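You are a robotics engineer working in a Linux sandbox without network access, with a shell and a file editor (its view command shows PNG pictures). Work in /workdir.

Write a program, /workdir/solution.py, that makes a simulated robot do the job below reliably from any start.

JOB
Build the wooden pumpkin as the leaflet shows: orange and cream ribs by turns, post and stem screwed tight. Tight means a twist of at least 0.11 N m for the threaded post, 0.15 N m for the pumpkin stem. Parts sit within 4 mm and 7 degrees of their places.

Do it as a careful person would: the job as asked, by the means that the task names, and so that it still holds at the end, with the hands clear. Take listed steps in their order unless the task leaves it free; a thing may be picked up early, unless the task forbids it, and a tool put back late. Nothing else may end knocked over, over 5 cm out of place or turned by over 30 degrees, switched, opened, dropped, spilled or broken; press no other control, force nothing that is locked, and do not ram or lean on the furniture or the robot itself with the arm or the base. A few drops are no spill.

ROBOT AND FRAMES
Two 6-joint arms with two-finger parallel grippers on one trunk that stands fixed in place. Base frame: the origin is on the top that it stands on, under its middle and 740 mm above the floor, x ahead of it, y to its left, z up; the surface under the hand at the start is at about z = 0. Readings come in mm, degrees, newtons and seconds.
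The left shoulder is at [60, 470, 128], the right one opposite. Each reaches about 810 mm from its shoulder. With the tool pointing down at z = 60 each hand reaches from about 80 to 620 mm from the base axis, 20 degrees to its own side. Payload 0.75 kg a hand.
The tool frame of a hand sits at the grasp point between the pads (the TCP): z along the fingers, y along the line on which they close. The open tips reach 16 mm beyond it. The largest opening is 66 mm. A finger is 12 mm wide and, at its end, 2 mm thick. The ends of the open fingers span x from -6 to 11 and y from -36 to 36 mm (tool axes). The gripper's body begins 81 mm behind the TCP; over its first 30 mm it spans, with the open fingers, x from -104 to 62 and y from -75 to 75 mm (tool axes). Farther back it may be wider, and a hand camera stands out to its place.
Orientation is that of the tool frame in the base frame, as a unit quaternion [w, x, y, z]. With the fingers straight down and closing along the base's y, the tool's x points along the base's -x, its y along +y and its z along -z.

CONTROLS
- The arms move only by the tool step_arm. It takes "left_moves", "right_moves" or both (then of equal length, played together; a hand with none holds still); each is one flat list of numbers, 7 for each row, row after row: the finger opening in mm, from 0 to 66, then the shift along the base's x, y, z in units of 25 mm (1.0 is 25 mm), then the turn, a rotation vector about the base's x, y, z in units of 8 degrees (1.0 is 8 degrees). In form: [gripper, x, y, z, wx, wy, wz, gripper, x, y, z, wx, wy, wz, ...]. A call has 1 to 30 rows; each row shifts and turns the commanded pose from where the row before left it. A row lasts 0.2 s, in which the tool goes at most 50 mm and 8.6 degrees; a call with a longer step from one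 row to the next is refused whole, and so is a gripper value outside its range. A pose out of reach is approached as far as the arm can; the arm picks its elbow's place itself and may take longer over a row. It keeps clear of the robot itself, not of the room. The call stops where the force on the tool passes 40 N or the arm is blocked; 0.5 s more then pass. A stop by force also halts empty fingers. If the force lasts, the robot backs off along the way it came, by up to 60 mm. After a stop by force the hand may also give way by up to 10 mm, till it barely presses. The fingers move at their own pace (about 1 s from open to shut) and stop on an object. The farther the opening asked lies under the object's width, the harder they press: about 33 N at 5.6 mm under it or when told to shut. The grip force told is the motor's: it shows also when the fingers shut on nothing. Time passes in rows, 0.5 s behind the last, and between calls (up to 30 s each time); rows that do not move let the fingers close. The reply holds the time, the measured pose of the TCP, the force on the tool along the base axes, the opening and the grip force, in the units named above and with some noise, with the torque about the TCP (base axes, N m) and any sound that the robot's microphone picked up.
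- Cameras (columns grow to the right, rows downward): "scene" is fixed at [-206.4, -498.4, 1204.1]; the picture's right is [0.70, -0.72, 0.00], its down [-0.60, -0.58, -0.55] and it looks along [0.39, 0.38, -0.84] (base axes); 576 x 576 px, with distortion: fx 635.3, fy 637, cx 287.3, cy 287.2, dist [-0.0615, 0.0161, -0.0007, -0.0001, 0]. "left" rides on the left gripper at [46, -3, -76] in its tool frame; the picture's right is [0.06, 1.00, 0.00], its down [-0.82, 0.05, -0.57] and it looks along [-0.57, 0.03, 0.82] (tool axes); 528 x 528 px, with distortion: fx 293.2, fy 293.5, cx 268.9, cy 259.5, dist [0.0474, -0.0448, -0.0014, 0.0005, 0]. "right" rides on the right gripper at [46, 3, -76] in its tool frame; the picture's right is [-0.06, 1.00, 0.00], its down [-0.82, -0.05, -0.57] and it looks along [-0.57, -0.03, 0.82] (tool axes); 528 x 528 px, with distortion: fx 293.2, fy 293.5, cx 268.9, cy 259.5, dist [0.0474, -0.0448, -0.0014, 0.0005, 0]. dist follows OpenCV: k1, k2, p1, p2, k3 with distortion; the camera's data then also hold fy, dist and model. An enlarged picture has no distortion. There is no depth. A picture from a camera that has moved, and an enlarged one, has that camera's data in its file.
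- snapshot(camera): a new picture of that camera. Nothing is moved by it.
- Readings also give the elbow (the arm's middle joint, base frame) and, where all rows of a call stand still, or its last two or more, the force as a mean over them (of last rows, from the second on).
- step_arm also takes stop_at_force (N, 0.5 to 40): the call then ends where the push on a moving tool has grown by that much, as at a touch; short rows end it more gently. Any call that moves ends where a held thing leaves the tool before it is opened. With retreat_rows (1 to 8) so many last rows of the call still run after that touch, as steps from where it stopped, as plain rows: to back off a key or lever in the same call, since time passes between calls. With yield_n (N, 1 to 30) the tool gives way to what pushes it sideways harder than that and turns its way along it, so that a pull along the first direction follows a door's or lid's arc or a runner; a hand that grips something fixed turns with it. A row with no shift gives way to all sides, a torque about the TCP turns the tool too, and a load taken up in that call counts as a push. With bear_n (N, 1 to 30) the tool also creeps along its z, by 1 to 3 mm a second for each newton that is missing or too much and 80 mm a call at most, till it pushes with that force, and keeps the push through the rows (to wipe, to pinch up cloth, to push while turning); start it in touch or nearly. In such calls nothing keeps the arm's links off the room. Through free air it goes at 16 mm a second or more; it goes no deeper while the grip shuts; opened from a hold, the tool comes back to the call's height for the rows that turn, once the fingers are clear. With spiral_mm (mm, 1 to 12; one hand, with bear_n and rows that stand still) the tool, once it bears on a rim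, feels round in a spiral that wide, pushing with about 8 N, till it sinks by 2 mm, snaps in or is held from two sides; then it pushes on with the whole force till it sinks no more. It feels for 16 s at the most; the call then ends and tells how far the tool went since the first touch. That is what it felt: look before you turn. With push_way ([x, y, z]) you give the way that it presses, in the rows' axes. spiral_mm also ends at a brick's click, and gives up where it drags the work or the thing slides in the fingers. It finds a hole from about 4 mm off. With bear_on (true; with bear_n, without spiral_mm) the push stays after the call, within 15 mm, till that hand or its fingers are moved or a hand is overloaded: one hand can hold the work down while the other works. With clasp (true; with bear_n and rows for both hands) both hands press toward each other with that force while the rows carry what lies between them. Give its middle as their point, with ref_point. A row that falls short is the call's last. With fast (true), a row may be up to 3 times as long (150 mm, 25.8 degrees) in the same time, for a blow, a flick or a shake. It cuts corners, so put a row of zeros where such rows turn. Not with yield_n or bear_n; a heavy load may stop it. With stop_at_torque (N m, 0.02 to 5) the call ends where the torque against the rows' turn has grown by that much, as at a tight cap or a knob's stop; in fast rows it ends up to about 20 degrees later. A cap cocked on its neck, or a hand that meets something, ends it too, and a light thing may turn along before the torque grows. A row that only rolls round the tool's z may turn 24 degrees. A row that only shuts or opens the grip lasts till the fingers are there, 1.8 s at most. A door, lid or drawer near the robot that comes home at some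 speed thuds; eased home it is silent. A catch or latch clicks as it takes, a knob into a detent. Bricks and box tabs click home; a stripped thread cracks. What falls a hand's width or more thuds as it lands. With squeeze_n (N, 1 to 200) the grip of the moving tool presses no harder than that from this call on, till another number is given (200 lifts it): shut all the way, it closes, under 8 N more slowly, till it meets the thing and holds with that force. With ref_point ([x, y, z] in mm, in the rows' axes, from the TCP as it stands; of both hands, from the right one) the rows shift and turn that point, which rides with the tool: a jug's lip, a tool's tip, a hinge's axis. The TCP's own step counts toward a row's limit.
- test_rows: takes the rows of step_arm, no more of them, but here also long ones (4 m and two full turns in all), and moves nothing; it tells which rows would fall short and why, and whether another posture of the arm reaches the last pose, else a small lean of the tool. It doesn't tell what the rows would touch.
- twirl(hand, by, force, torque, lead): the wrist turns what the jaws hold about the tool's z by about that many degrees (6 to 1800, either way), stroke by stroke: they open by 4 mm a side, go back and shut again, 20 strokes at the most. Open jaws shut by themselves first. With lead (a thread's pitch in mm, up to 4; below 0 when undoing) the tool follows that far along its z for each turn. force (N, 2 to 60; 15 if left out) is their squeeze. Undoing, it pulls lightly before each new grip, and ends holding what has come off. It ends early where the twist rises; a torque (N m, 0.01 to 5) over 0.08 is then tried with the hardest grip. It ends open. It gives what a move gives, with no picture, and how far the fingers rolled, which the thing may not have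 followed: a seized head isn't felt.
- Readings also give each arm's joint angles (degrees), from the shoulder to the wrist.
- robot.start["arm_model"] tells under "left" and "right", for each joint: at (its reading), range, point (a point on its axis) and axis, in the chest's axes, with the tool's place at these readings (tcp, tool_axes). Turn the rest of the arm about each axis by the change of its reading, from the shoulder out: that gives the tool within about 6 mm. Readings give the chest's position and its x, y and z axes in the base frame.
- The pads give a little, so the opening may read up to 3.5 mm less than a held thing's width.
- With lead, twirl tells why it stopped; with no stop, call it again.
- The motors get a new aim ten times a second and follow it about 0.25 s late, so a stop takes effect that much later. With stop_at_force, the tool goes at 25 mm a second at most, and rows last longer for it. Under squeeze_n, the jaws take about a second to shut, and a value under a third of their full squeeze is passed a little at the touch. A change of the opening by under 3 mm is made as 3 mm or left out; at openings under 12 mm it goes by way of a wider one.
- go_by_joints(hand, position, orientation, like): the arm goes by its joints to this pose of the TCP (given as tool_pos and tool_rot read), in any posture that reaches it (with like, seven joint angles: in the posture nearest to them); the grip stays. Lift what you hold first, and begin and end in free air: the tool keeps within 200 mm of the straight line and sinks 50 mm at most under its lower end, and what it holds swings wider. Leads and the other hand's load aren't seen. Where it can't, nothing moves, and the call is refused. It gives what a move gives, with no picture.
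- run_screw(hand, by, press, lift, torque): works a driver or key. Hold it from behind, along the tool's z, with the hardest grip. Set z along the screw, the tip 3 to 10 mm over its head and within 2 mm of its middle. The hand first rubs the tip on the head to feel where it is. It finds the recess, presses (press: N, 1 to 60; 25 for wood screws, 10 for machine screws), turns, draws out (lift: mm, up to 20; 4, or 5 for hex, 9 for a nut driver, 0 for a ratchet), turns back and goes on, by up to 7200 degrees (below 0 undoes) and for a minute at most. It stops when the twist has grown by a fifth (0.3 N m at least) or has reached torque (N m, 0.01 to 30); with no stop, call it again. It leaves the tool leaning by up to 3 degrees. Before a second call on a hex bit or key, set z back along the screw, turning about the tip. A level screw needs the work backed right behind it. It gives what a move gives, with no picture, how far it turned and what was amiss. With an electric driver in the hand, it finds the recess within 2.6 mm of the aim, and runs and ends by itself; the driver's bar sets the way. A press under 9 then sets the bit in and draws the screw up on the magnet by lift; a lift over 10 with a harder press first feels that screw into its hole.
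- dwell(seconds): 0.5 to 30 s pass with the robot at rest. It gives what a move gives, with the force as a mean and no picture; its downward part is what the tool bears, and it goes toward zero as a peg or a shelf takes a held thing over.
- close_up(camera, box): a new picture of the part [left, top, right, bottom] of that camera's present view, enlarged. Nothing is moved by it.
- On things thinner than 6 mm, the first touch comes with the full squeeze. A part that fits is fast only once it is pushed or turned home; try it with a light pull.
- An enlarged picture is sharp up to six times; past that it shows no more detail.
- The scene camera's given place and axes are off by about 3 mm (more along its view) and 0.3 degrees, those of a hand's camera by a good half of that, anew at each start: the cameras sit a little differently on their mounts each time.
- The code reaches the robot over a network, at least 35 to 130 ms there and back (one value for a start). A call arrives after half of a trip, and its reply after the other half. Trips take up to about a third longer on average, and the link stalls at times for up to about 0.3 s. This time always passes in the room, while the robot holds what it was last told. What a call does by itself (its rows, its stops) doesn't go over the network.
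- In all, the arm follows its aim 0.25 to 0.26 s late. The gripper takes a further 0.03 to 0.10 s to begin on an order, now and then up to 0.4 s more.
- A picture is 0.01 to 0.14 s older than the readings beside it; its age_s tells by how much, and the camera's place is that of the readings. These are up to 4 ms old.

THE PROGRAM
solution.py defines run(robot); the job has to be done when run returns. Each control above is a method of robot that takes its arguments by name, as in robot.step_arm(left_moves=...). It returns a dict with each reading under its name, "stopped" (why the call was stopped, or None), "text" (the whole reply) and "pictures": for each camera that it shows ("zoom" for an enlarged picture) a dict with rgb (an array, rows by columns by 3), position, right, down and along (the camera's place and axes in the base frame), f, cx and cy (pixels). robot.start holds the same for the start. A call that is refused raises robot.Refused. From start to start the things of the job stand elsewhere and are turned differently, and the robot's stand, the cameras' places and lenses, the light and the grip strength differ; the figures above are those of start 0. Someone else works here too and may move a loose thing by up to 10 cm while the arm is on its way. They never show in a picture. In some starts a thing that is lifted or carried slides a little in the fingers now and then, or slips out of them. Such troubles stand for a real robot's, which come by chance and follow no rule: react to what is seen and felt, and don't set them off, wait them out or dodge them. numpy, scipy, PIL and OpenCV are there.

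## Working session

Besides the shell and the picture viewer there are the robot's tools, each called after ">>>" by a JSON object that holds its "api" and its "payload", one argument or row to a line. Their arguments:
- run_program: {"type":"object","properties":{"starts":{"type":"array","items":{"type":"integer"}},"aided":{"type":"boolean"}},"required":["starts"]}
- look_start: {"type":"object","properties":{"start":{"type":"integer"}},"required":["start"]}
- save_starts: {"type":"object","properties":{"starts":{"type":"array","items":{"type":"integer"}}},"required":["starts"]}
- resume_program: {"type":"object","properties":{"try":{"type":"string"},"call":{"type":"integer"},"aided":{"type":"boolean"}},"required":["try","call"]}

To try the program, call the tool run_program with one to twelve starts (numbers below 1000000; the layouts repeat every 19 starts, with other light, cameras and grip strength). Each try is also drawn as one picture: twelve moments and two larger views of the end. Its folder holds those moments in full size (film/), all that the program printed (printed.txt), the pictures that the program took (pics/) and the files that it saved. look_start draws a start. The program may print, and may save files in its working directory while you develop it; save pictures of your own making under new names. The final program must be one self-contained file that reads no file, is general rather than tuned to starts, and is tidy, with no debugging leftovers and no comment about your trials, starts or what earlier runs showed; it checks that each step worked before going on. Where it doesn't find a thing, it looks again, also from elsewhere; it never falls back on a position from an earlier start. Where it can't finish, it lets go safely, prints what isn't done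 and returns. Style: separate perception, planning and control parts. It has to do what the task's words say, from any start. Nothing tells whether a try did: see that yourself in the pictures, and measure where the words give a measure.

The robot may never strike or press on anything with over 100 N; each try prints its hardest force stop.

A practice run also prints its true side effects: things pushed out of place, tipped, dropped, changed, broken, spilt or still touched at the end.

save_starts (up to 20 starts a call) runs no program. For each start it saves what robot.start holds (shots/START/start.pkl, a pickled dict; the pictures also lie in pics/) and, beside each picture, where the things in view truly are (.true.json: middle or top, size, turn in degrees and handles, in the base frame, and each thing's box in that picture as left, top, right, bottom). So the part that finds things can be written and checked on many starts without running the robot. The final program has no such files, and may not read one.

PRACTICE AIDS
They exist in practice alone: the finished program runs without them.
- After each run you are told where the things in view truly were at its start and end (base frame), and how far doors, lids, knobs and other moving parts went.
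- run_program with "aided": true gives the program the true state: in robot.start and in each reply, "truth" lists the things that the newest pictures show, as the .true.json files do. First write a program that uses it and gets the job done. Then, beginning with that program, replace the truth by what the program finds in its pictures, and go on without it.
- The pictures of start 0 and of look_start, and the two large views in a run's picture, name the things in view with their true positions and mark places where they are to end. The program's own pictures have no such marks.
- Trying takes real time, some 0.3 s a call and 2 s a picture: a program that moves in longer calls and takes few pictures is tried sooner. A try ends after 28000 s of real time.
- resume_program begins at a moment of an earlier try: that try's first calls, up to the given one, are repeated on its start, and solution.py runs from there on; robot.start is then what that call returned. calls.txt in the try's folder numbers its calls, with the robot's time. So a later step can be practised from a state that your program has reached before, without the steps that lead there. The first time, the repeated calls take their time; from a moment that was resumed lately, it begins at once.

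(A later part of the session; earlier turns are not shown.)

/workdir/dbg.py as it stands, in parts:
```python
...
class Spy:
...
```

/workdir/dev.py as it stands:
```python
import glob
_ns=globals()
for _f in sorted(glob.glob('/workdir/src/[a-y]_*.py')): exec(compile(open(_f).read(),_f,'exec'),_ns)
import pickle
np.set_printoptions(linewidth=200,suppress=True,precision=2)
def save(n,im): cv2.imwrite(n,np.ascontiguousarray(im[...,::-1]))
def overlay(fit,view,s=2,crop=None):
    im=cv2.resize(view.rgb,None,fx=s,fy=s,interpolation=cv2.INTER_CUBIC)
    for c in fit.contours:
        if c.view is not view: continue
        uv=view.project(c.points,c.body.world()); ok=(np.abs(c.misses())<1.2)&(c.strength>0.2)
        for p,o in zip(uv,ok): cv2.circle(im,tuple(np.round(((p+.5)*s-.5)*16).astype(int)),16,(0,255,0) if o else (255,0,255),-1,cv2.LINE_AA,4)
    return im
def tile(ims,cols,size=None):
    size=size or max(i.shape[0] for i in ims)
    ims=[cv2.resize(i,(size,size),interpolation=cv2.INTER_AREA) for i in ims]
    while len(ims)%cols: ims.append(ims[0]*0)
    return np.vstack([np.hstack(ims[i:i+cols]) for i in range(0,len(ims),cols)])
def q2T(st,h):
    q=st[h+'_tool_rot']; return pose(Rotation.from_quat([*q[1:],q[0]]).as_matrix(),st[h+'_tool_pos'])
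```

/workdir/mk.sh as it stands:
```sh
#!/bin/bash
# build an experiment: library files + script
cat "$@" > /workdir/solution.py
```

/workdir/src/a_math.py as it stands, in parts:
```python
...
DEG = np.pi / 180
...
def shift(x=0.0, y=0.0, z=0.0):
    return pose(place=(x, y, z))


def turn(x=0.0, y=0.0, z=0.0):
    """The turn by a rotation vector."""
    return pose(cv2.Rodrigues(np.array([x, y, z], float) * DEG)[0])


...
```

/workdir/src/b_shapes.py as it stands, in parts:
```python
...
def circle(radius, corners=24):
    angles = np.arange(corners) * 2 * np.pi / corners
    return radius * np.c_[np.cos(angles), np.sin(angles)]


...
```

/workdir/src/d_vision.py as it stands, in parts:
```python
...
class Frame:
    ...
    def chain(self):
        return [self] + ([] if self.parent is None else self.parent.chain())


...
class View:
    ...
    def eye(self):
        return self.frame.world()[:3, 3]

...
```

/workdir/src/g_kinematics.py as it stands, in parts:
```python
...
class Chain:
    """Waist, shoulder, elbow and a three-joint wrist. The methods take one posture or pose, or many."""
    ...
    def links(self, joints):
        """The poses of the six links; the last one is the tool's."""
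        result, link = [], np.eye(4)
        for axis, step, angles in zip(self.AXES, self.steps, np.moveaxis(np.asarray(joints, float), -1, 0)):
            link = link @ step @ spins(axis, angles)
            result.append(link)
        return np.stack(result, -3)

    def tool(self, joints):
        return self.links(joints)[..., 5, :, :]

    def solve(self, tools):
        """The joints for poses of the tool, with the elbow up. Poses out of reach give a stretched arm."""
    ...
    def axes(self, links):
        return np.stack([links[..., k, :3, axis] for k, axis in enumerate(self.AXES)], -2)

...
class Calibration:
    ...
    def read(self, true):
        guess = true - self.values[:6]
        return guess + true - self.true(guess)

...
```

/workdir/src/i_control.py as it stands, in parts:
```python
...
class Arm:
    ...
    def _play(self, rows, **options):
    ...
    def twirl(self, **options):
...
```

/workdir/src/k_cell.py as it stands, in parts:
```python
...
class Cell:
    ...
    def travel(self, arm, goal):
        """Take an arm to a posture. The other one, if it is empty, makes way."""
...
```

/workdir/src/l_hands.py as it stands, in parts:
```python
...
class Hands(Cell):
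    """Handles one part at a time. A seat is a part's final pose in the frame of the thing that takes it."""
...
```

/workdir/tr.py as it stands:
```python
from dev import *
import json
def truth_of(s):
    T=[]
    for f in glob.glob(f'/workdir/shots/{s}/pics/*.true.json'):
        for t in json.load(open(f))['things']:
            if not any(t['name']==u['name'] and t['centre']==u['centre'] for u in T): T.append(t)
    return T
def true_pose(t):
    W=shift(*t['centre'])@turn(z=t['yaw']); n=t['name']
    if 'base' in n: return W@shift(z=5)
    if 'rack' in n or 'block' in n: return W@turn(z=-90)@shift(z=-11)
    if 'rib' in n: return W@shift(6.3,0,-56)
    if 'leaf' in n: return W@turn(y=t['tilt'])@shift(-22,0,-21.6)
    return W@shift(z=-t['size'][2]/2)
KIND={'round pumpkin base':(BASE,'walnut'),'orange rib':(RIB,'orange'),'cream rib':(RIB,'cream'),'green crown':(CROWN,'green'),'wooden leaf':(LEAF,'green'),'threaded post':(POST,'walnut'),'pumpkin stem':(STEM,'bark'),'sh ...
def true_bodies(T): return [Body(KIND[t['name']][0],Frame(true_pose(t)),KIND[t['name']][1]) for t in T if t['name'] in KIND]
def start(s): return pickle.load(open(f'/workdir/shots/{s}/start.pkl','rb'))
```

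```bash
cd /workdir; cat > m18.py <<'E'
from tr import *
L=pickle.load(open('runs/009_start2/log.pkl','rb')); st=start(2)
print(st['arm_model']['left'])
for side,E in (('left',L[:45]),('right',L[90:135]),('right',L[135:])):
  c=Chain(st['arm_model'][side],np.array(st['chest position'])); sg=np.array([1,1,1,1,1,1]) if side=='right' else np.array([-1,1,1,-1,1,-1])
  Q=np.array([np.array(e['reply'][side+'_joint angles'])[[0,1,3,4,5,6]]*sg for e in E]); C=np.array([e['command'] for e in E]); R=np.array([e['read'] for e in E])
  print('q-ik',(Q-R).mean(0),(Q-R).std(0))
  P=np.array([e['reply'][side+'_tool_pos'] for e in E]); print('pos vs fk(q)',(c.tool(Q)[:,:3,3]-P).mean(0),(c.tool(Q)[:,:3,3]-P).std(0))
  print('dwell',[ (np.array(e['dwell'][side+'_joint angles'])-e['reply'][side+'_joint angles']).round(1).tolist() for e in E if 'dwell' in e][:3],[ (np.array(e['dwell'][side+'_tool_rot'])-e['reply'][side+'_tool_rot']).round(3).tolist() for e in E if 'dwell' in e][:3])
  err=(C-Q)[1:]; mv=np.diff(Q,axis=0); err-=err.mean(0); dc=np.diff(C,axis=0)
  for j in range(6):
    up,dn=mv[:,j]>0.15,mv[:,j]<-0.15; still=~up&~dn
    print(f' J{j+1} up {err[up,j].mean():.2f}±{err[up,j].std():.2f} ({up.sum()}) dn {err[dn,j].mean():.2f}±{err[dn,j].std():.2f} ({dn.sum()}) still range {err[still,j].min():.2f} {err[still,j].max():.2f}')
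E=L[90:135]
Q=np.array([np.array(e['reply']['right_joint angles'])[[0,1,3,4,5,6]] for e in E]); C=np.array([e['command'] for e in E]); err=(C-Q)-(C-Q).mean(0)
for k in range(1,30): print(E[k]['n'],E[k]['rows'],' | '.join(f"{C[k,j]-C[k-1,j]:5.2f} {Q[k,j]-Q[k-1,j]:4.1f} e{err[k,j]:5.2f}" for j in range(6)))
E
python m18.py
```

```text
{'at': [36.6, -8.77, 0.0, 85.81, -0.06, 104.1, 36.41], 'range': [[-175.0, 175.0], [-104.0, 70.0], [0.0, 0.0], [2.0, 178.0], [-175.0, 175.0], [-105.0, 126.0], [-175.0, 175.0]], 'point': [[60.0, 470.0, -48.0], [60.0, 470.0, 0.0], [60.0, 470.0, 0.0], [70.5, 462.2, 305.6], [227.0, 346.0, 350.5], [305.2, 287.9, 372.9], [303.6, 289.2, 268.2]], 'axis': [[0.0, 0.0, -1.0], [0.5963, 0.8028, 0.0], [0.0, 0.0, 0.0], [0.5963, 0.8028, 0.0], [-0.7823, 0.5811, -0.2243], [0.5961, 0.8029, 0.0011], [0.0153, -0.0127, 0.9998]], 'slides': [False, False, False, False, False, False, False], 'tcp': [302.2, 290.4, 173.2], 'tool_axes': [[-0.9999, 0.0022, 0.0146], [0.0023, 0.9999, 0.0127], [-0.0145, 0.0127, -0.9998]]}
q-ik [ 0.01 -0.06  0.07 -0.04 -0.    0.04] [0.04 0.04 0.06 0.05 0.05 0.06]
pos vs fk(q) [-0.18  0.25  0.16] [0.25 0.17 0.27]
dwell [[0.0, 0.0, 0.0, -0.1, 0.0, 0.0, 0.0], [0.0, 0.0, 0.0, 0.0, 0.0, 0.0, 0.0], [0.0, 0.0, 0.0, 0.0, 0.0, 0.0, 0.0]] [[0.0, 0.0, 0.0, -0.001], [0.0, -0.001, 0.0, 0.0], [0.0, 0.0, 0.0, 0.0]]
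 J1 up 0.17±0.13 (7) dn -0.29±0.07 (6) still range -0.58 0.34
 J2 up 0.35±0.21 (11) dn -0.86±0.21 (6) still range -1.11 0.58
 J3 up 0.27±0.32 (7) dn -0.35±0.38 (6) still range -0.61 0.72
 J4 up 0.08±0.12 (10) dn -0.04±0.09 (6) still range -0.35 0.29
 J5 up -0.13±0.19 (11) dn 0.09±0.21 (21) still range -0.28 0.20
 J6 up 0.32±0.24 (8) dn -0.21±0.16 (10) still range -0.51 0.30
q-ik [ 0.01  0.05 -0.09  0.04  0.05 -0.03] [0.04 0.05 0.08 0.06 0.08 0.06]
pos vs fk(q) [-0.13  0.22  0.09] [0.26 0.16 0.26]
dwell [[0.1, 0.1, 0.0, -0.1, 0.0, 0.0, 0.1], [0.0, 0.0, 0.0, 0.1, 0.0, 0.0, 0.0], [0.1, 0.0, 0.0, 0.0, 0.0, 0.0, 0.0]] [[0.0, 0.0, 0.0, 0.0], [0.0, 0.0, 0.0, 0.0], [0.0, 0.0, 0.0, 0.0]]
 J1 up 0.17±0.06 (7) dn -0.20±0.13 (7) still range -0.42 0.26
 J2 up 0.54±0.17 (6) dn -0.48±0.20 (11) still range -0.64 0.63
 J3 up 0.25±0.23 (11) dn -0.15±0.18 (14) still range -0.57 0.45
 J4 up 0.01±0.11 (13) dn -0.07±0.10 (11) still range -0.31 0.26
 J5 up -0.02±0.21 (19) dn 0.06±0.20 (11) still range -0.45 0.30
 J6 up 0.18±0.17 (13) dn -0.11±0.12 (12) still range -0.44 0.21
q-ik [ 0.02  0.02 -0.04  0.02  0.07 -0.02] [0.04 0.04 0.05 0.05 0.05 0.07]
pos vs fk(q) [-0.13  0.13  0.11] [0.18 0.21 0.25]
dwell [[0.0, 0.0, 0.0, -0.1, 0.0, 0.0, 0.0], [0.1, 0.0, 0.0, -0.1, 0.0, 0.0, 0.0], [0.1, -0.1, 0.0, 0.1, 0.0, 0.0, 0.0]] [[0.001, 0.0, 0.0, 0.0], [0.001, 0.0, 0.0, 0.001], [-0.001, 0.0, 0.0, 0.0]]
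 J1 up 0.20±0.14 (11) dn -0.27±0.13 (7) still range -0.30 0.22
 J2 up 0.27±0.10 (17) dn -0.55±0.15 (5) still range -0.58 0.54
 J3 up 0.35±0.14 (10) dn -0.29±0.08 (10) still range -0.66 0.76
 J4 up 0.07±0.11 (17) dn -0.11±0.12 (9) still range -0.31 0.25
 J5 up -0.01±0.15 (14) dn 0.01±0.18 (19) still range -0.29 0.23
 J6 up 0.26±0.22 (12) dn -0.20±0.11 (12) still range -0.47 0.26
6 7 -0.90 -0.7 e-0.19 |  1.96  1.9 e 0.76 |  0.34  0.0 e-0.29 |  0.79  0.8 e 0.06 | -0.42 -0.1 e-0.07 | -0.51 -0.2 e-0.05
1 1 -1.96 -2.0 e-0.15 | -1.88 -0.7 e-0.43 |  1.09  0.7 e 0.10 |  0.05  0.1 e 0.01 |  0.74  0.3 e 0.37 | -0.25 -0.4 e 0.09
3 4  0.29  0.0 e 0.14 | -0.52 -0.3 e-0.65 | -0.33  0.0 e-0.23 | -0.30 -0.1 e-0.19 | -0.07  0.4 e-0.10 | -0.56 -0.2 e-0.27
1 4  0.04  0.0 e 0.17 |  0.43  0.0 e-0.23 | -0.75 -0.6 e-0.38 | -0.70 -0.6 e-0.29 | -1.37 -1.4 e-0.06 |  2.01  1.3 e 0.44
6 9  1.60  1.6 e 0.17 |  0.32  0.1 e-0.00 | -0.60 -0.7 e-0.28 |  0.04 -0.3 e 0.05 | -0.40 -0.3 e-0.16 |  0.02  0.5 e-0.04
1 4  0.19  0.1 e 0.26 |  0.15  0.0 e 0.14 |  0.49 -0.1 e 0.31 | -0.09  0.0 e-0.04 |  0.50  0.5 e-0.16 | -0.36 -0.3 e-0.10
6 7 -0.42  0.0 e-0.16 |  0.74  0.3 e 0.58 |  0.67  0.7 e 0.28 |  0.48  0.5 e-0.06 |  0.26  0.0 e 0.10 |  0.02  0.0 e-0.09
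1 1 -0.02 -0.1 e-0.08 | -0.17  0.0 e 0.42 | -0.05  0.1 e 0.13 | -0.26  0.0 e-0.31 |  0.29  0.1 e 0.29 | -0.46 -0.1 e-0.45
1 4 -0.11  0.1 e-0.28 | -1.23 -0.4 e-0.42 |  0.57  0.7 e-0.00 |  0.15 -0.2 e 0.04 |  0.64  0.4 e 0.53 |  0.02  0.0 e-0.43
6 9  0.12  0.0 e-0.16 | -0.33 -0.1 e-0.65 | -0.12  0.1 e-0.22 |  0.04  0.0 e 0.08 |  0.07  0.6 e 0.00 | -0.17 -0.4 e-0.20
1 1 -0.06 -0.1 e-0.12 |  0.09  0.0 e-0.55 | -0.15 -0.3 e-0.07 | -0.18  0.0 e-0.10 | -0.03  0.2 e-0.23 |  0.00 -0.1 e-0.10
1 2 -0.46 -0.5 e-0.08 |  1.06  0.0 e 0.51 |  0.06  0.0 e-0.01 |  0.92  0.9 e-0.08 | -0.58 -1.0 e 0.19 | -1.65 -1.7 e-0.05
1 2 -0.31 -0.4 e 0.00 | -2.19 -1.1 e-0.58 | -0.25  0.0 e-0.26 | -1.33 -1.2 e-0.20 | -0.08 -0.1 e 0.21 | -1.69 -1.8 e 0.07
6 9 -0.00  0.0 e 0.00 |  0.19 -0.2 e-0.19 |  0.19  0.0 e-0.07 | -0.03  0.0 e-0.23 |  0.25  0.3 e 0.16 |  0.52  0.3 e 0.29
1 1  1.07  1.0 e 0.08 |  0.09  0.1 e-0.19 |  1.50  1.1 e 0.34 | -0.72 -0.9 e-0.05 | -0.05 -0.2 e 0.31 |  0.57  0.8 e 0.05
1 2  0.37  0.2 e 0.25 |  0.02  0.0 e-0.17 | -0.71 -0.1 e-0.27 | -0.06 -0.1 e-0.01 |  0.27  0.7 e-0.12 |  0.40  0.3 e 0.15
6 7 -0.36  0.0 e-0.11 | -0.28 -0.1 e-0.35 | -0.13 -0.4 e-0.00 |  0.21  0.2 e-0.00 |  0.08  0.1 e-0.14 |  0.15  0.1 e 0.21
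3 6  0.36  0.0 e 0.26 | -0.09  0.0 e-0.44 | -0.30 -0.3 e-0.00 |  0.07  0.0 e 0.06 |  0.09  0.1 e-0.15 |  0.31  0.3 e 0.21
3 3 -0.02  0.1 e 0.14 | -0.63 -0.3 e-0.77 | -0.44 -0.2 e-0.24 |  0.04  0.2 e-0.09 |  0.39  0.1 e 0.14 | -0.32  0.0 e-0.11
1 4  0.19  0.2 e 0.13 |  0.33  0.0 e-0.44 | -0.21 -0.1 e-0.35 |  0.20  0.0 e 0.11 | -0.02 -0.2 e 0.32 |  0.32  0.2 e 0.01
6 7  0.30  0.2 e 0.23 |  2.05  0.9 e 0.72 |  0.46  0.0 e 0.10 | -0.90 -0.7 e-0.09 |  0.10  0.4 e 0.02 | -0.61 -0.6 e 0.01
1 1  0.00  0.0 e 0.23 | -1.75 -0.5 e-0.53 |  1.16  1.0 e 0.27 |  0.18  0.1 e-0.02 |  0.39  0.4 e 0.00 |  0.91  0.5 e 0.41
1 4 -0.29  0.0 e-0.06 |  0.27 -0.2 e-0.05 | -0.88 -0.3 e-0.32 |  0.15  0.3 e-0.17 | -0.06  0.0 e-0.05 |  0.35  0.6 e 0.16
6 9 -0.31  0.0 e-0.37 |  0.60  0.1 e 0.45 | -0.18 -0.5 e 0.00 |  0.92  0.5 e 0.25 |  0.81  1.0 e-0.25 | -0.23  0.0 e-0.07
3 4  0.18  0.0 e-0.19 |  0.09  0.1 e 0.44 | -0.30 -0.3 e 0.01 |  0.06  0.2 e 0.12 | -0.20 -0.3 e-0.15 |  0.26  0.0 e 0.19
6 9  0.24  0.0 e 0.05 |  0.09  0.2 e 0.33 |  0.16 -0.1 e 0.27 |  0.15  0.0 e 0.26 | -0.40 -0.1 e-0.46 | -0.07  0.0 e 0.12
1 2 -0.01  0.0 e 0.04 |  0.29  0.0 e 0.61 | -0.77 -0.3 e-0.20 |  0.12  0.4 e-0.02 |  0.39  0.0 e-0.07 | -0.68 -0.3 e-0.26
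1 2  0.01  0.0 e 0.05 | -0.03  0.2 e 0.38 | -0.08 -0.4 e 0.12 |  0.14  0.0 e 0.12 | -0.09  0.1 e-0.26 |  0.42  0.0 e 0.16
1 4  0.23  0.1 e 0.18 | -0.79  0.0 e-0.41 | -0.39 -0.3 e 0.04 | -0.40 -0.3 e 0.02 |  1.04  0.9 e-0.13 |  0.35  0.5 e 0.01
```

```bash
cd /workdir; cat > x3.py <<'E'
def run(robot):
    spy=Spy(robot); cell=Hands(spy); a=cell.arms[1]
    cell.travel(a,a.chain.solve(shift(250,-70,260)@turn(y=180)))
    def go(d,tag,still=2):
        r=a._play([[66,*(np.array(d[:3])/25),*(np.array(d[3:])/8)]]+[[66,0,0,0,0,0,0]]*still)
        print(tag,r['right_tool_pos'],np.array(r['right_joint angles'])[[0,1,3,4,5,6]],np.array(r.get('right_mean force',r['right_ft_force'])),r['right_ft_torque'])
    for i in range(6): go([0]*6,'still')
    for i in range(22): go([0,0,-0.5,0,0,0],'z-')
    for i in range(4): go([0]*6,'still')
    for i in range(14): go([0.5,0,0,0,0,0],'x+')
    for i in range(10): go([0,0,0,0.12,0,0],'rx+')
E
./mk.sh src/[a-y]_*.py dbg.py x3.py
```

```text
(no output)
```

>>> {"api": "run_program", "payload": {
  "starts": [2],
  "aided": false
}}

```text
start 2: the program ran to its end; ended at 69 s after 57 calls; force stops 0; side effects: none; picture: runs/010_start2/film.png
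truly, at the start (base frame, mm): round pumpkin base middle [260.0, -64.0, 19.0], turned -83.0 degrees; orange rib middle [414.0, 403.0, 78.0], turned 149.0 degrees; cream rib middle [368.0, 327.0, 78.0], turned 149.0 degrees; orange rib middle [391.0, 365.0, 78.0], turned 149.0 degrees; cream rib middle [500.0, -279.0, 78.0], turned -143.0 degrees; orange rib middle [474.0, -243.0, 78.0], turned -143.0 degrees; cream rib middle [346.0, 289.0, 78.0], turned 149.0 degrees; orange rib middle [526.0, -314.0, 78.0], turned -143.0 degrees; cream rib middle [553.0, -349.0, 78.0], turned -143.0 degrees; green crown middle [232.0, 92.0, 11.0], turned -92.0 degrees; wooden leaf middle [182.0, -272.0, 43.0], turned -161.0 degrees; wooden leaf middle [197.0, -314.0, 43.0], turned -161.0 degrees; threaded post middle [318.0, 255.0, 81.0], turned 59.0 degrees; pumpkin stem middle [335.0, -230.0, 22.0], turned 70.0 degrees; short rib rack middle [508.0, -300.0, 11.0], turned -53.0 degrees; long rib rack middle [363.0, 330.0, 11.0], turned -121.0 degrees
truly, at the end (base frame, mm): round pumpkin base middle [260.0, -64.0, 19.0], turned -83.0 degrees; orange rib middle [414.0, 403.0, 78.0], turned 149.0 degrees; cream rib middle [368.0, 327.0, 78.0], turned 149.0 degrees; orange rib middle [391.0, 365.0, 78.0], turned 149.0 degrees; cream rib middle [500.0, -279.0, 78.0], turned -143.0 degrees; orange rib middle [474.0, -243.0, 78.0], turned -143.0 degrees; cream rib middle [346.0, 289.0, 78.0], turned 149.0 degrees; orange rib middle [526.0, -314.0, 78.0], turned -143.0 degrees; cream rib middle [553.0, -349.0, 78.0], turned -143.0 degrees; green crown middle [232.0, 92.0, 11.0], turned -92.0 degrees; wooden leaf middle [182.0, -272.0, 43.0], turned -161.0 degrees; wooden leaf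 middle [197.0, -314.0, 43.0], turned -161.0 degrees; threaded post middle [318.0, 255.0, 81.0], turned 59.0 degrees; pumpkin stem middle [335.0, -230.0, 22.0], turned 70.0 degrees; long rib rack middle [363.0, 330.0, 11.0], turned -121.0 degrees; leaf block middle [212.0, -285.0, 11.0], turned -71.0 degrees
9 6.6  3.78] [-0.07, 0.07, 0.1]
x+ [250.7, -65.5, 241.4] [ 65.1  19.5  60.8  -0.9 101.1  64.8] [-0.58 -1.69 -2.05] [0.1, -0.03, 0.09]
x+ [250.7, -65.7, 241.6] [ 65.1  19.5  60.8  -0.9 101.2  64.8] [-1.84 -4.27 -3.42] [0.11, -0.01, 0.05]
x+ [250.7, -65.6, 241.7] [ 65.1  19.5  60.8  -0.9 101.2  64.8] [-1.66 -4.24 -3.2 ] [0.08, -0.02, 0.03]
x+ [250.8, -65.7, 241.9] [ 65.1  19.5  60.8  -0.9 101.2  64.8] [-2.42 -4.59 -3.02] [-0.02, 0.05, -0.05]
x+ [250.9, -65.6, 242.0] [ 65.1  19.5  60.7  -0.9 101.2  64.8] [-2.5  -4.67 -2.45] [0.0, 0.05, -0.09]
x+ [250.9, -65.8, 242.1] [ 65.1  19.5  60.7  -0.9 101.2  64.8] [-2.39 -4.66 -3.28] [0.12, -0.02, -0.1]
x+ [250.9, -65.7, 242.1] [ 65.1  19.5  60.7  -0.9 101.2  64.7] [-5.05 -8.67 -5.67] [0.04, -0.02, -0.06]
x+ [251.1, -65.6, 242.3] [ 65.1  19.5  60.6  -0.9 101.3  64.7] [-4.82 -8.28 -5.22] [0.04, 0.02, -0.1]
x+ [251.2, -65.6, 242.4] [ 65.1  19.5  60.6  -0.9 101.3  64.7] [-4.52 -8.03 -4.86] [0.07, 0.03, -0.12]
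x+ [251.4, -66.0, 244.3] [ 65.1  19.5  60.2  -0.9 101.6  64.7] [-5.04 -9.02 -5.18] [-0.02, 0.03, -0.11]
x+ [252.3, -66.3, 244.5] [ 64.9  19.6  60.2  -0.9 101.6  64.6] [-3.31 -5.3  -3.34] [0.02, 0.01, -0.05]
x+ [252.4, -66.3, 244.6] [ 64.9  19.6  60.2  -0.9 101.6  64.6] [-2.66 -4.53 -2.29] [0.05, 0.06, -0.05]
x+ [252.4, -66.4, 244.7] [ 64.9  19.6  60.2  -0.9 101.6  64.6] [ -5.45 -10.02  -5.93] [0.13, -0.05, -0.11]
x+ [253.2, -66.1, 245.2] [ 64.8  19.7  59.9  -0.9 101.7  64.4] [-5.59 -9.73 -5.65] [-0.05, 0.08, -0.12]
rx+ [253.3, -66.0, 245.3] [ 64.8  19.7  59.9  -0.9 101.7  64.4] [-3.7  -5.13 -2.5 ] [-0.06, 0.06, -0.1]
rx+ [253.4, -66.0, 245.3] [ 64.8  19.7  59.9  -0.9 101.7  64.4] [-3.02 -5.17 -2.35] [-0.05, 0.07, -0.08]
rx+ [255.8, -64.3, 244.1] [ 64.5  19.7  60.   -0.6 100.9  64.3] [2.06 6.45 4.36] [-0.09, -0.02, -0.11]
rx+ [255.8, -64.4, 244.0] [ 64.5  19.7  60.1  -0.6 100.9  64.3] [1.7  6.16 4.25] [-0.13, -0.03, -0.09]
rx+ [255.8, -64.6, 240.0] [ 64.5  19.7  60.9  -0.6 100.3  64.3] [4.02 9.9  4.92] [-0.09, 0.03, -0.07]
rx+ [255.8, -64.7, 240.0] [ 64.5  19.7  60.9  -0.6 100.2  64.2] [2.44 5.99 1.82] [0.07, -0.04, -0.08]
rx+ [255.8, -64.8, 240.0] [ 64.5  19.7  60.9  -0.6 100.3  64.2] [1.51 4.41 1.59] [0.08, -0.02, -0.08]
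rx+ [255.8, -64.8, 240.1] [ 64.5  19.6  60.9  -0.6 100.3  64.2] [1.48 4.59 0.73] [0.08, -0.01, -0.04]
rx+ [256.3, -63.7, 237.7] [64.5 19.6 61.3 -0.6 99.6 64.2] [ 5.6  12.8   5.09] [-0.1, -0.01, -0.04]
rx+ [256.2, -63.8, 237.7] [64.5 19.6 61.4 -0.6 99.6 64.2] [ 5.9  12.84  4.89] [-0.06, 0.03, -0.05]
```

```bash
cd /workdir; head -32 runs/010_start2/printed.txt | tr -s ' '
```

```text
still [252.1, -67.7, 254.1] [ 64.7 19.6 58.2 -0.5 103.4 64.4] [ -4.91 -11.75 -6.56] [0.11, 0.04, 0.11]
still [252.1, -67.6, 254.2] [ 64.7 19.6 58.2 -0.5 103.4 64.4] [ -4.14 -10.69 -6.19] [0.08, 0.04, 0.09]
still [252.1, -67.5, 254.3] [ 64.7 19.7 58.1 -0.5 103.4 64.4] [ -3.92 -10.27 -5.7 ] [0.1, 0.05, 0.1]
still [252.1, -67.3, 254.4] [ 64.7 19.7 58.1 -0.5 103.4 64.4] [-3.67 -9.35 -5.11] [0.12, 0.04, 0.11]
still [252.2, -67.1, 254.4] [ 64.7 19.7 58.1 -0.5 103.4 64.4] [-3.51 -8.88 -4.59] [0.1, 0.0, 0.12]
still [252.2, -67.0, 254.5] [ 64.7 19.7 58. -0.6 103.4 64.4] [-3.54 -8.46 -4.24] [0.09, 0.04, 0.09]
z- [252.1, -67.0, 254.5] [ 64.8 19.7 58. -0.6 103.5 64.4] [ 0.04 -1.66 0.28] [-0.02, 0.06, 0.09]
z- [252.1, -66.9, 254.4] [ 64.8 19.7 58. -0.6 103.4 64.4] [-0.19 -1.55 0.29] [-0.04, 0.07, 0.09]
z- [252.1, -66.6, 254.3] [ 64.8 19.7 58. -0.6 103.4 64.5] [2.54 3.2 2.93] [-0.06, 0.09, 0.1]
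z- [252.0, -66.6, 254.2] [ 64.8 19.7 58. -0.6 103.4 64.5] [2.3 3.45 2.98] [-0.05, 0.13, 0.1]
z- [251.8, -66.0, 253.8] [ 65. 19.7 58.1 -0.8 103.1 64.7] [2.61 4.12 3.7 ] [-0.01, 0.11, 0.08]
z- [251.8, -65.9, 253.1] [ 65. 19.7 58.3 -0.8 103. 64.7] [3.31 5.64 5.06] [-0.03, 0.1, 0.05]
z- [251.9, -65.8, 251.8] [ 65. 19.7 58.5 -0.8 102.9 64.7] [3.63 6.02 4.99] [-0.05, 0.09, 0.13]
z- [251.7, -66.3, 249.7] [ 65. 19.7 58.9 -0.8 102.7 64.7] [4.7 8.34 5.23] [-0.06, 0.08, 0.07]
z- [251.6, -66.2, 247.4] [ 65. 19.7 59.4 -0.8 102.4 64.7] [4.58 9.26 4.87] [-0.05, 0.09, 0.08]
z- [251.5, -66.2, 247.3] [ 65. 19.7 59.4 -0.8 102.4 64.7] [3.13 5.71 2.7 ] [-0.02, 0.11, 0.1]
z- [251.5, -66.2, 247.3] [ 65. 19.7 59.4 -0.8 102.4 64.7] [3.17 5.32 2.29] [-0.02, 0.07, 0.08]
z- [251.4, -65.9, 246.7] [ 65. 19.7 59.5 -0.8 102.2 64.7] [4.04 7.39 4.01] [0.11, 0.0, 0.08]
z- [251.4, -65.7, 246.7] [ 65. 19.7 59.6 -0.8 102.1 64.7] [4.29 7.23 4.18] [-0.08, 0.09, 0.06]
z- [251.3, -65.8, 246.6] [ 65. 19.7 59.6 -0.8 102.1 64.7] [3.92 7.53 4.35] [-0.08, 0.07, 0.09]
z- [251.4, -65.6, 245.6] [ 65. 19.7 59.8 -0.8 101.9 64.7] [4.46 8.38 5.24] [-0.06, 0.09, 0.11]
z- [251.4, -65.6, 243.5] [ 65. 19.7 60.2 -0.8 101.6 64.7] [4.64 9.28 5.08] [-0.04, 0.09, 0.08]
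z- [251.3, -65.7, 243.5] [ 65.1 19.7 60.2 -0.8 101.6 64.7] [3.1 4.85 1.91] [-0.01, 0.02, 0.14]
z- [251.2, -65.7, 243.5] [ 65.1 19.6 60.2 -0.8 101.6 64.8] [2.39 3.66 1.72] [0.06, -0.01, 0.05]
z- [251.2, -65.6, 242.2] [ 65.1 19.6 60.5 -0.8 101.3 64.8] [4.83 9.29 5.01] [-0.03, 0.05, 0.06]
z- [251.2, -65.6, 242.2] [ 65.1 19.6 60.5 -0.8 101.3 64.8] [3.29 6.15 2.49] [-0.05, 0.08, 0.17]
z- [251.2, -65.4, 241.9] [ 65.1 19.6 60.6 -0.8 101.2 64.8] [5.19 9.29 4.88] [-0.07, 0.08, 0.09]
z- [251.3, -65.1, 241.7] [ 65.1 19.6 60.7 -0.8 101.1 64.8] [4.73 8.36 4.26] [-0.03, 0.07, 0.1]
still [251.1, -65.0, 241.5] [ 65.1 19.6 60.7 -0.9 101.1 64.8] [4.54 8.1 4.72] [-0.06, 0.06, 0.11]
still [251.0, -65.1, 241.5] [ 65.1 19.6 60.7 -0.9 101. 64.8] [4.18 7.7 4.28] [-0.02, 0.08, 0.08]
still [251.0, -65.1, 241.4] [ 65.1 19.6 60.8 -0.9 101. 64.8] [3.96 7.08 3.81] [-0.06, 0.07, 0.11]
still [250.9, -65.2, 241.4] [ 65.1 19.6 60.8 -0.9 101. 64.8] [3.79 6.6 3.78] [-0.07, 0.07, 0.1]
```

```bash
cd /workdir; cat > x3.py <<'E'
def run(robot):
    spy=Spy(robot); cell=Hands(spy); a=cell.arms[1]; log=[]
    cell.travel(a,a.chain.solve(shift(250,-70,260)@turn(y=180)))
    spy.dwell(seconds=5)
    for j,st,n in((4,0.05,30),(3,0.05,24),(2,0.06,30),(1,0.08,30),(0,0.05,30),(5,0.06,24)):
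        for sg in(1,-1):
            for i in range(n):
                step=np.eye(6)[j]*st*sg
                b,c=a.chain.tool([a.command,a.command+step]); a.command=a.command+step
                r=a._play([[66,*(c[:3,3]-b[:3,3])/25,*Rotation.from_matrix(c[:3,:3]@b[:3,:3].T).as_rotvec()/DEG/8]]+[[66,0,0,0,0,0,0]]*3)
                log.append(dict(j=j,command=a.command.copy(),read=a.read.copy(),reply={k:v for k,v in r.items() if k.startswith(a.side)}))
    _pickle.dump(log,open('log.pkl','wb'))
E
./mk.sh src/[a-y]_*.py dbg.py x3.py
cat > plot.py <<'E'
import numpy as np,cv2
def plot(series,w=520,h=330,title=''):
    im=np.full((h,w,3),255,np.uint8); P=np.concatenate([np.c_[x,y] for x,y in series]); lo,hi=P.min(0),P.max(0); hi=np.maximum(hi,lo+1e-6)
    f=lambda x,y:np.c_[40+(np.array(x)-lo[0])/(hi[0]-lo[0])*(w-50),h-25-(np.array(y)-lo[1])/(hi[1]-lo[1])*(h-45)].round().astype(np.int32)
    for (x,y),c in zip(series,[(200,0,0),(0,140,0),(0,0,220),(200,120,0),(120,0,160),(0,150,150)]*5):
        p=f(x,y); cv2.polylines(im,[p],False,c,1,cv2.LINE_AA)
        for q in p: cv2.circle(im,tuple(q),2,c,-1)
    cv2.putText(im,f'{title} x {lo[0]:.2f}..{hi[0]:.2f} y {lo[1]:.2f}..{hi[1]:.2f}',(5,14),0,0.45,(0,0,0),1,cv2.LINE_AA); return im
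E
cat > m19.py <<'E'
from tr import *
from plot import plot
import sys
L=pickle.load(open(sys.argv[1],'rb')); st=start(2); c=Chain(st['arm_model']['right'],np.array(st['chest position'])); ims=[]
for j in range(6):
    E=[e for e in L if e['j']==j]; x=np.array([e['command'][j] for e in E]); 
    Q=np.array([np.array(e['reply']['right_joint angles'])[[0,1,3,4,5,6]] for e in E]); R=np.array([e['read'] for e in E]); tau=[]
    for e in E:
        l=c.links(e['read']); ax=c.axes(l); r=e['reply']; F=np.array(r['right_mean force']); T=np.array(r['right_ft_torque'])
        tau.append((ax*(np.cross((l[5,:3,3]-l[:,:3,3])/1000,F)+T*(j>2))).sum(1))
    tau=np.array(tau); S=[(x-x[0],(Q[:,j]+R[:,j])/2-Q[0,j])]
    if j<3: S.append((x-x[0],-tau[:,j]*[0.3,0.1,0.1][j]))
    ims.append(plot(S,title=f'J{j+1}'))
save('v/a.png',np.vstack([np.hstack(ims[:3]),np.hstack(ims[3:])]))
E
```

```text
(no output)
```

>>> {"api": "run_program", "payload": {
  "starts": [2],
  "aided": true
}}

```text
start 2: the program ran to its end; ended at 468 s after 338 calls; force stops 0; side effects: none; picture: runs/011_start2/film.png
truly, at the start (base frame, mm): round pumpkin base middle [260.0, -64.0, 19.0], turned -83.0 degrees; orange rib middle [414.0, 403.0, 78.0], turned 149.0 degrees; cream rib middle [368.0, 327.0, 78.0], turned 149.0 degrees; orange rib middle [391.0, 365.0, 78.0], turned 149.0 degrees; cream rib middle [500.0, -279.0, 78.0], turned -143.0 degrees; orange rib middle [474.0, -243.0, 78.0], turned -143.0 degrees; cream rib middle [346.0, 289.0, 78.0], turned 149.0 degrees; orange rib middle [526.0, -314.0, 78.0], turned -143.0 degrees; cream rib middle [553.0, -349.0, 78.0], turned -143.0 degrees; green crown middle [232.0, 92.0, 11.0], turned -92.0 degrees; wooden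 leaf middle [182.0, -272.0, 43.0], turned -161.0 degrees; wooden leaf middle [197.0, -314.0, 43.0], turned -161.0 degrees; threaded post middle [318.0, 255.0, 81.0], turned 59.0 degrees; pumpkin stem middle [335.0, -230.0, 22.0], turned 70.0 degrees; short rib rack middle [508.0, -300.0, 11.0], turned -53.0 degrees; long rib rack middle [363.0, 330.0, 11.0], turned -121.0 degrees
truly, at the end (base frame, mm): round pumpkin base middle [260.0, -64.0, 19.0], turned -83.0 degrees; orange rib middle [414.0, 403.0, 78.0], turned 149.0 degrees; cream rib middle [368.0, 327.0, 78.0], turned 149.0 degrees; orange rib middle [391.0, 365.0, 78.0], turned 149.0 degrees; cream rib middle [500.0, -279.0, 78.0], turned -143.0 degrees; orange rib middle [474.0, -243.0, 78.0], turned -143.0 degrees; cream rib middle [346.0, 289.0, 78.0], turned 149.0 degrees; orange rib middle [526.0, -314.0, 78.0], turned -143.0 degrees; cream rib middle [553.0, -349.0, 78.0], turned -143.0 degrees; green crown middle [232.0, 92.0, 11.0], turned -92.0 degrees; wooden leaf middle [182.0, -272.0, 43.0], turned -161.0 degrees; wooden leaf middle [197.0, -314.0, 43.0], turned -161.0 degrees; threaded post middle [318.0, 255.0, 81.0], turned 59.0 degrees; pumpkin stem middle [335.0, -230.0, 22.0], turned 70.0 degrees; long rib rack middle [363.0, 330.0, 11.0], turned -121.0 degrees; leaf block middle [212.0, -285.0, 11.0], turned -71.0 degrees
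```

```bash
cd /workdir; python m19.py runs/011_start2/log.pkl
```

```text
(no output)
```

View /workdir/v/a.png

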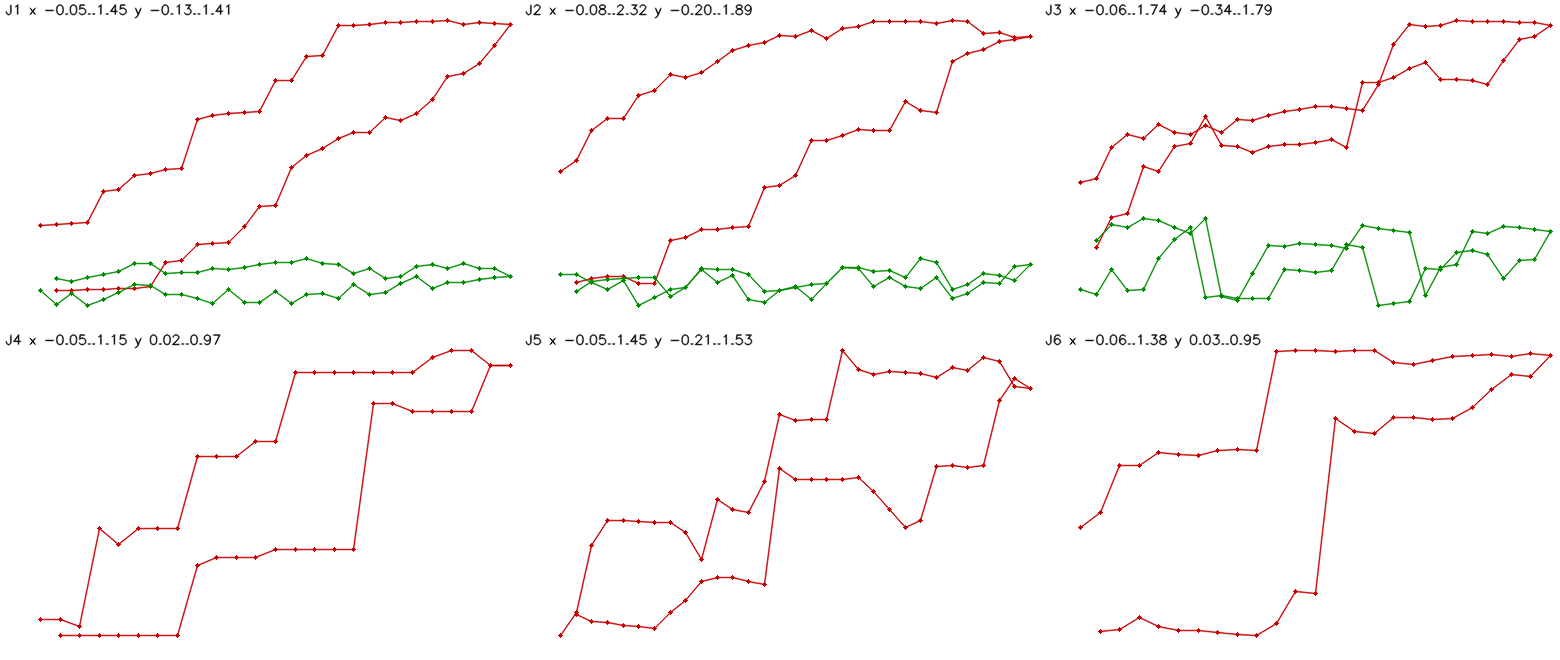

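```bash
cd /workdir; cat > x3.py <<'E'
def run(robot):
    spy=Spy(robot); cell=Hands(spy); a=cell.arms[1]; log=[]
    cell.travel(a,a.chain.solve(shift(250,-70,260)@turn(y=180)))
    spy.dwell(seconds=5)
    for j,st,n in((0,0.25,36),(1,0.25,36),(2,0.25,36),(3,0.06,40),(4,0.06,40),(5,0.08,40)):
        x=0
        for i in range(n):
            d=np.eye(6)[j]*st; x+=st
            r=a._play([[66,*d[:3]/25,*d[3:]/8]]+[[66,0,0,0,0,0,0]]*2)
            log.append(dict(j=j,x=x,read=a.read.copy(),reply={k:v for k,v in r.items() if k.startswith(a.side)}))
    _pickle.dump(log,open('log.pkl','wb'))
E
./mk.sh src/[a-y]_*.py dbg.py x3.py
cat > m19.py <<'E'
from tr import *
from plot import plot
import sys
L=pickle.load(open(sys.argv[1],'rb')); ims=[]
for j in range(6):
    E=[e for e in L if e['j']==j]; x=np.array([e['x'] for e in E]); R=np.array([e['read'] for e in E]); R-=R[0]
    F=np.array([e['reply']['right_mean force'] for e in E])
    ims.append(plot([(x,F[:,0]/5),(x,F[:,1]/5),(x,F[:,2]/5),(x,R[:,3]+3),(x,R[:,4]+3),(x,R[:,5]+3)],title='xyzuvw'[j],h=380))
save('v/a.png',np.vstack([np.hstack(ims[:3]),np.hstack(ims[3:])]))
E
```

```text
(no output)
```

>>> {"api": "run_program", "payload": {
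  "starts": [2],
  "aided": true
}}

```text
start 2: the program ran to its end; ended at 275 s after 230 calls; force stops 0; side effects: none; picture: runs/012_start2/film.png
truly, at the start (base frame, mm): round pumpkin base middle [260.0, -64.0, 19.0], turned -83.0 degrees; orange rib middle [414.0, 403.0, 78.0], turned 149.0 degrees; cream rib middle [368.0, 327.0, 78.0], turned 149.0 degrees; orange rib middle [391.0, 365.0, 78.0], turned 149.0 degrees; cream rib middle [500.0, -279.0, 78.0], turned -143.0 degrees; orange rib middle [474.0, -243.0, 78.0], turned -143.0 degrees; cream rib middle [346.0, 289.0, 78.0], turned 149.0 degrees; orange rib middle [526.0, -314.0, 78.0], turned -143.0 degrees; cream rib middle [553.0, -349.0, 78.0], turned -143.0 degrees; green crown middle [232.0, 92.0, 11.0], turned -92.0 degrees; wooden leaf middle [182.0, -272.0, 43.0], turned -161.0 degrees; wooden leaf middle [197.0, -314.0, 43.0], turned -161.0 degrees; threaded post middle [318.0, 255.0, 81.0], turned 59.0 degrees; pumpkin stem middle [335.0, -230.0, 22.0], turned 70.0 degrees; short rib rack middle [508.0, -300.0, 11.0], turned -53.0 degrees; long rib rack middle [363.0, 330.0, 11.0], turned -121.0 degrees
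truly, at the end (base frame, mm): round pumpkin base middle [260.0, -64.0, 19.0], turned -83.0 degrees; orange rib middle [414.0, 403.0, 78.0], turned 149.0 degrees; cream rib middle [368.0, 327.0, 78.0], turned 149.0 degrees; orange rib middle [391.0, 365.0, 78.0], turned 149.0 degrees; cream rib middle [500.0, -279.0, 78.0], turned -143.0 degrees; orange rib middle [474.0, -243.0, 78.0], turned -143.0 degrees; cream rib middle [346.0, 289.0, 78.0], turned 149.0 degrees; orange rib middle [526.0, -314.0, 78.0], turned -143.0 degrees; cream rib middle [553.0, -349.0, 78.0], turned -143.0 degrees; green crown middle [232.0, 92.0, 11.0], turned -92.0 degrees; wooden leaf middle [182.0, -272.0, 43.0], turned -161.0 degrees; wooden leaf middle [197.0, -314.0, 43.0], turned -161.0 degrees; threaded post middle [318.0, 255.0, 81.0], turned 59.0 degrees; pumpkin stem middle [335.0, -230.0, 22.0], turned 70.0 degrees; long rib rack middle [363.0, 330.0, 11.0], turned -121.0 degrees; leaf block middle [212.0, -285.0, 11.0], turned -71.0 degrees
```

```bash
cd /workdir; python m19.py runs/012_start2/log.pkl
```

```text
(no output)
```

View /workdir/v/a.png

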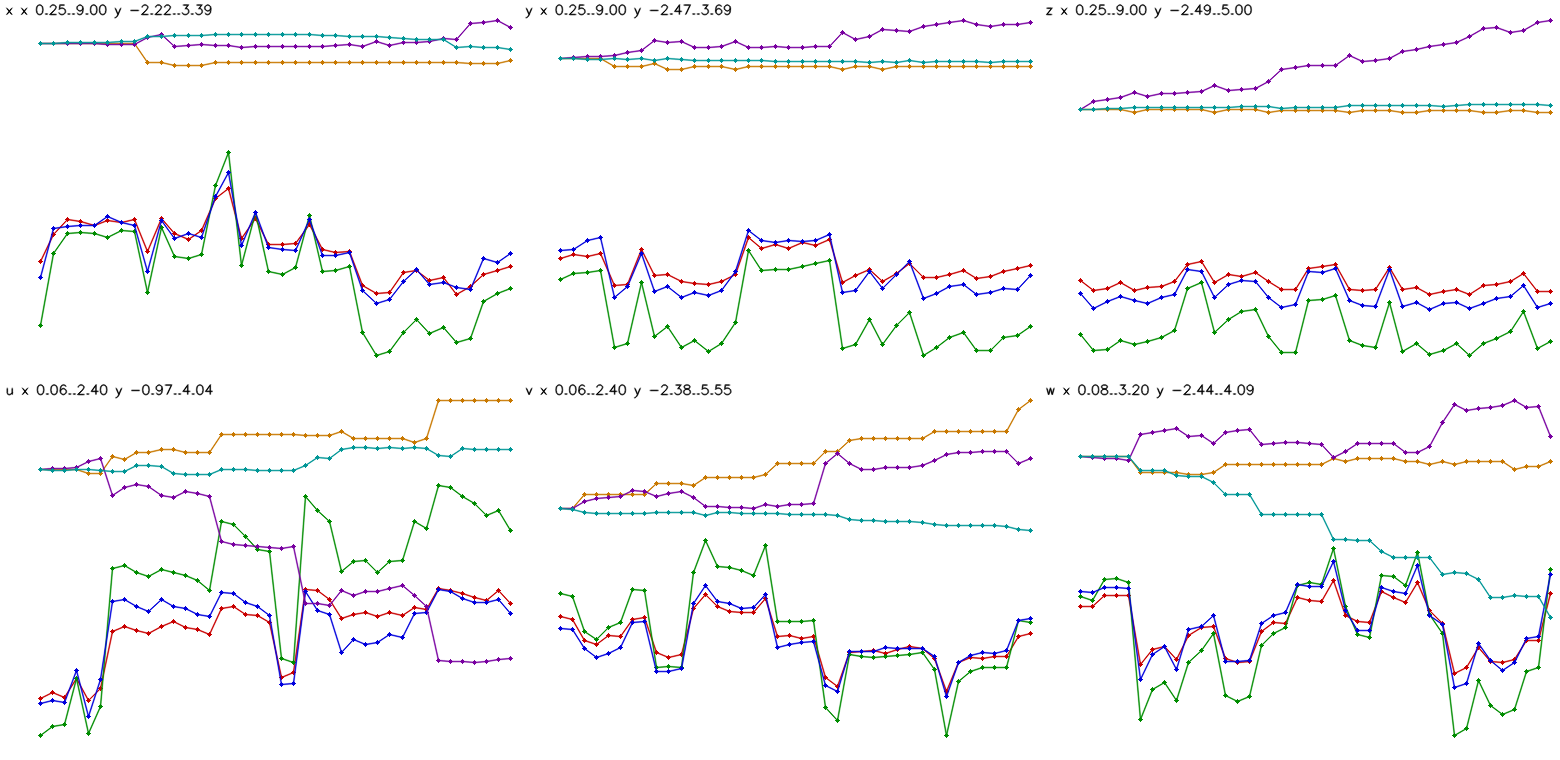

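```bash
cd /workdir; cat > solution.py <<'E'
def run(robot):
    def show(tag,r):
        t=[(t['centre'],t['yaw']) for t in (r.get('truth') or []) if 'post' in t['name'] or 'base' in t['name']]
        print(tag,r['clock'],r['right_joint angles'],r['right_tool_pos'],r['right_opening'],r['right_ft_torque'],{k:v for k,v in r.items() if not k.startswith(('left','right','chest','text','pictures','truth','clock'))},t)
    def look():
        r=robot.snapshot(camera='right'); print('    ',[(t['centre'],t['yaw'],t['foot_top_z']) for t in r['truth'] if 'post' in t['name'] or 'base' in t['name']])
    show('start',robot.start); look()
    for k in (dict(by=60,force=25,lead=1.25),dict(by=200,force=25,lead=1.25),dict(by=200,force=25),dict(by=200,force=15,torque=0.2,lead=1.25)):
        show(k,robot.twirl(hand='right',**k)); look()
E
```

```text
(no output)
```

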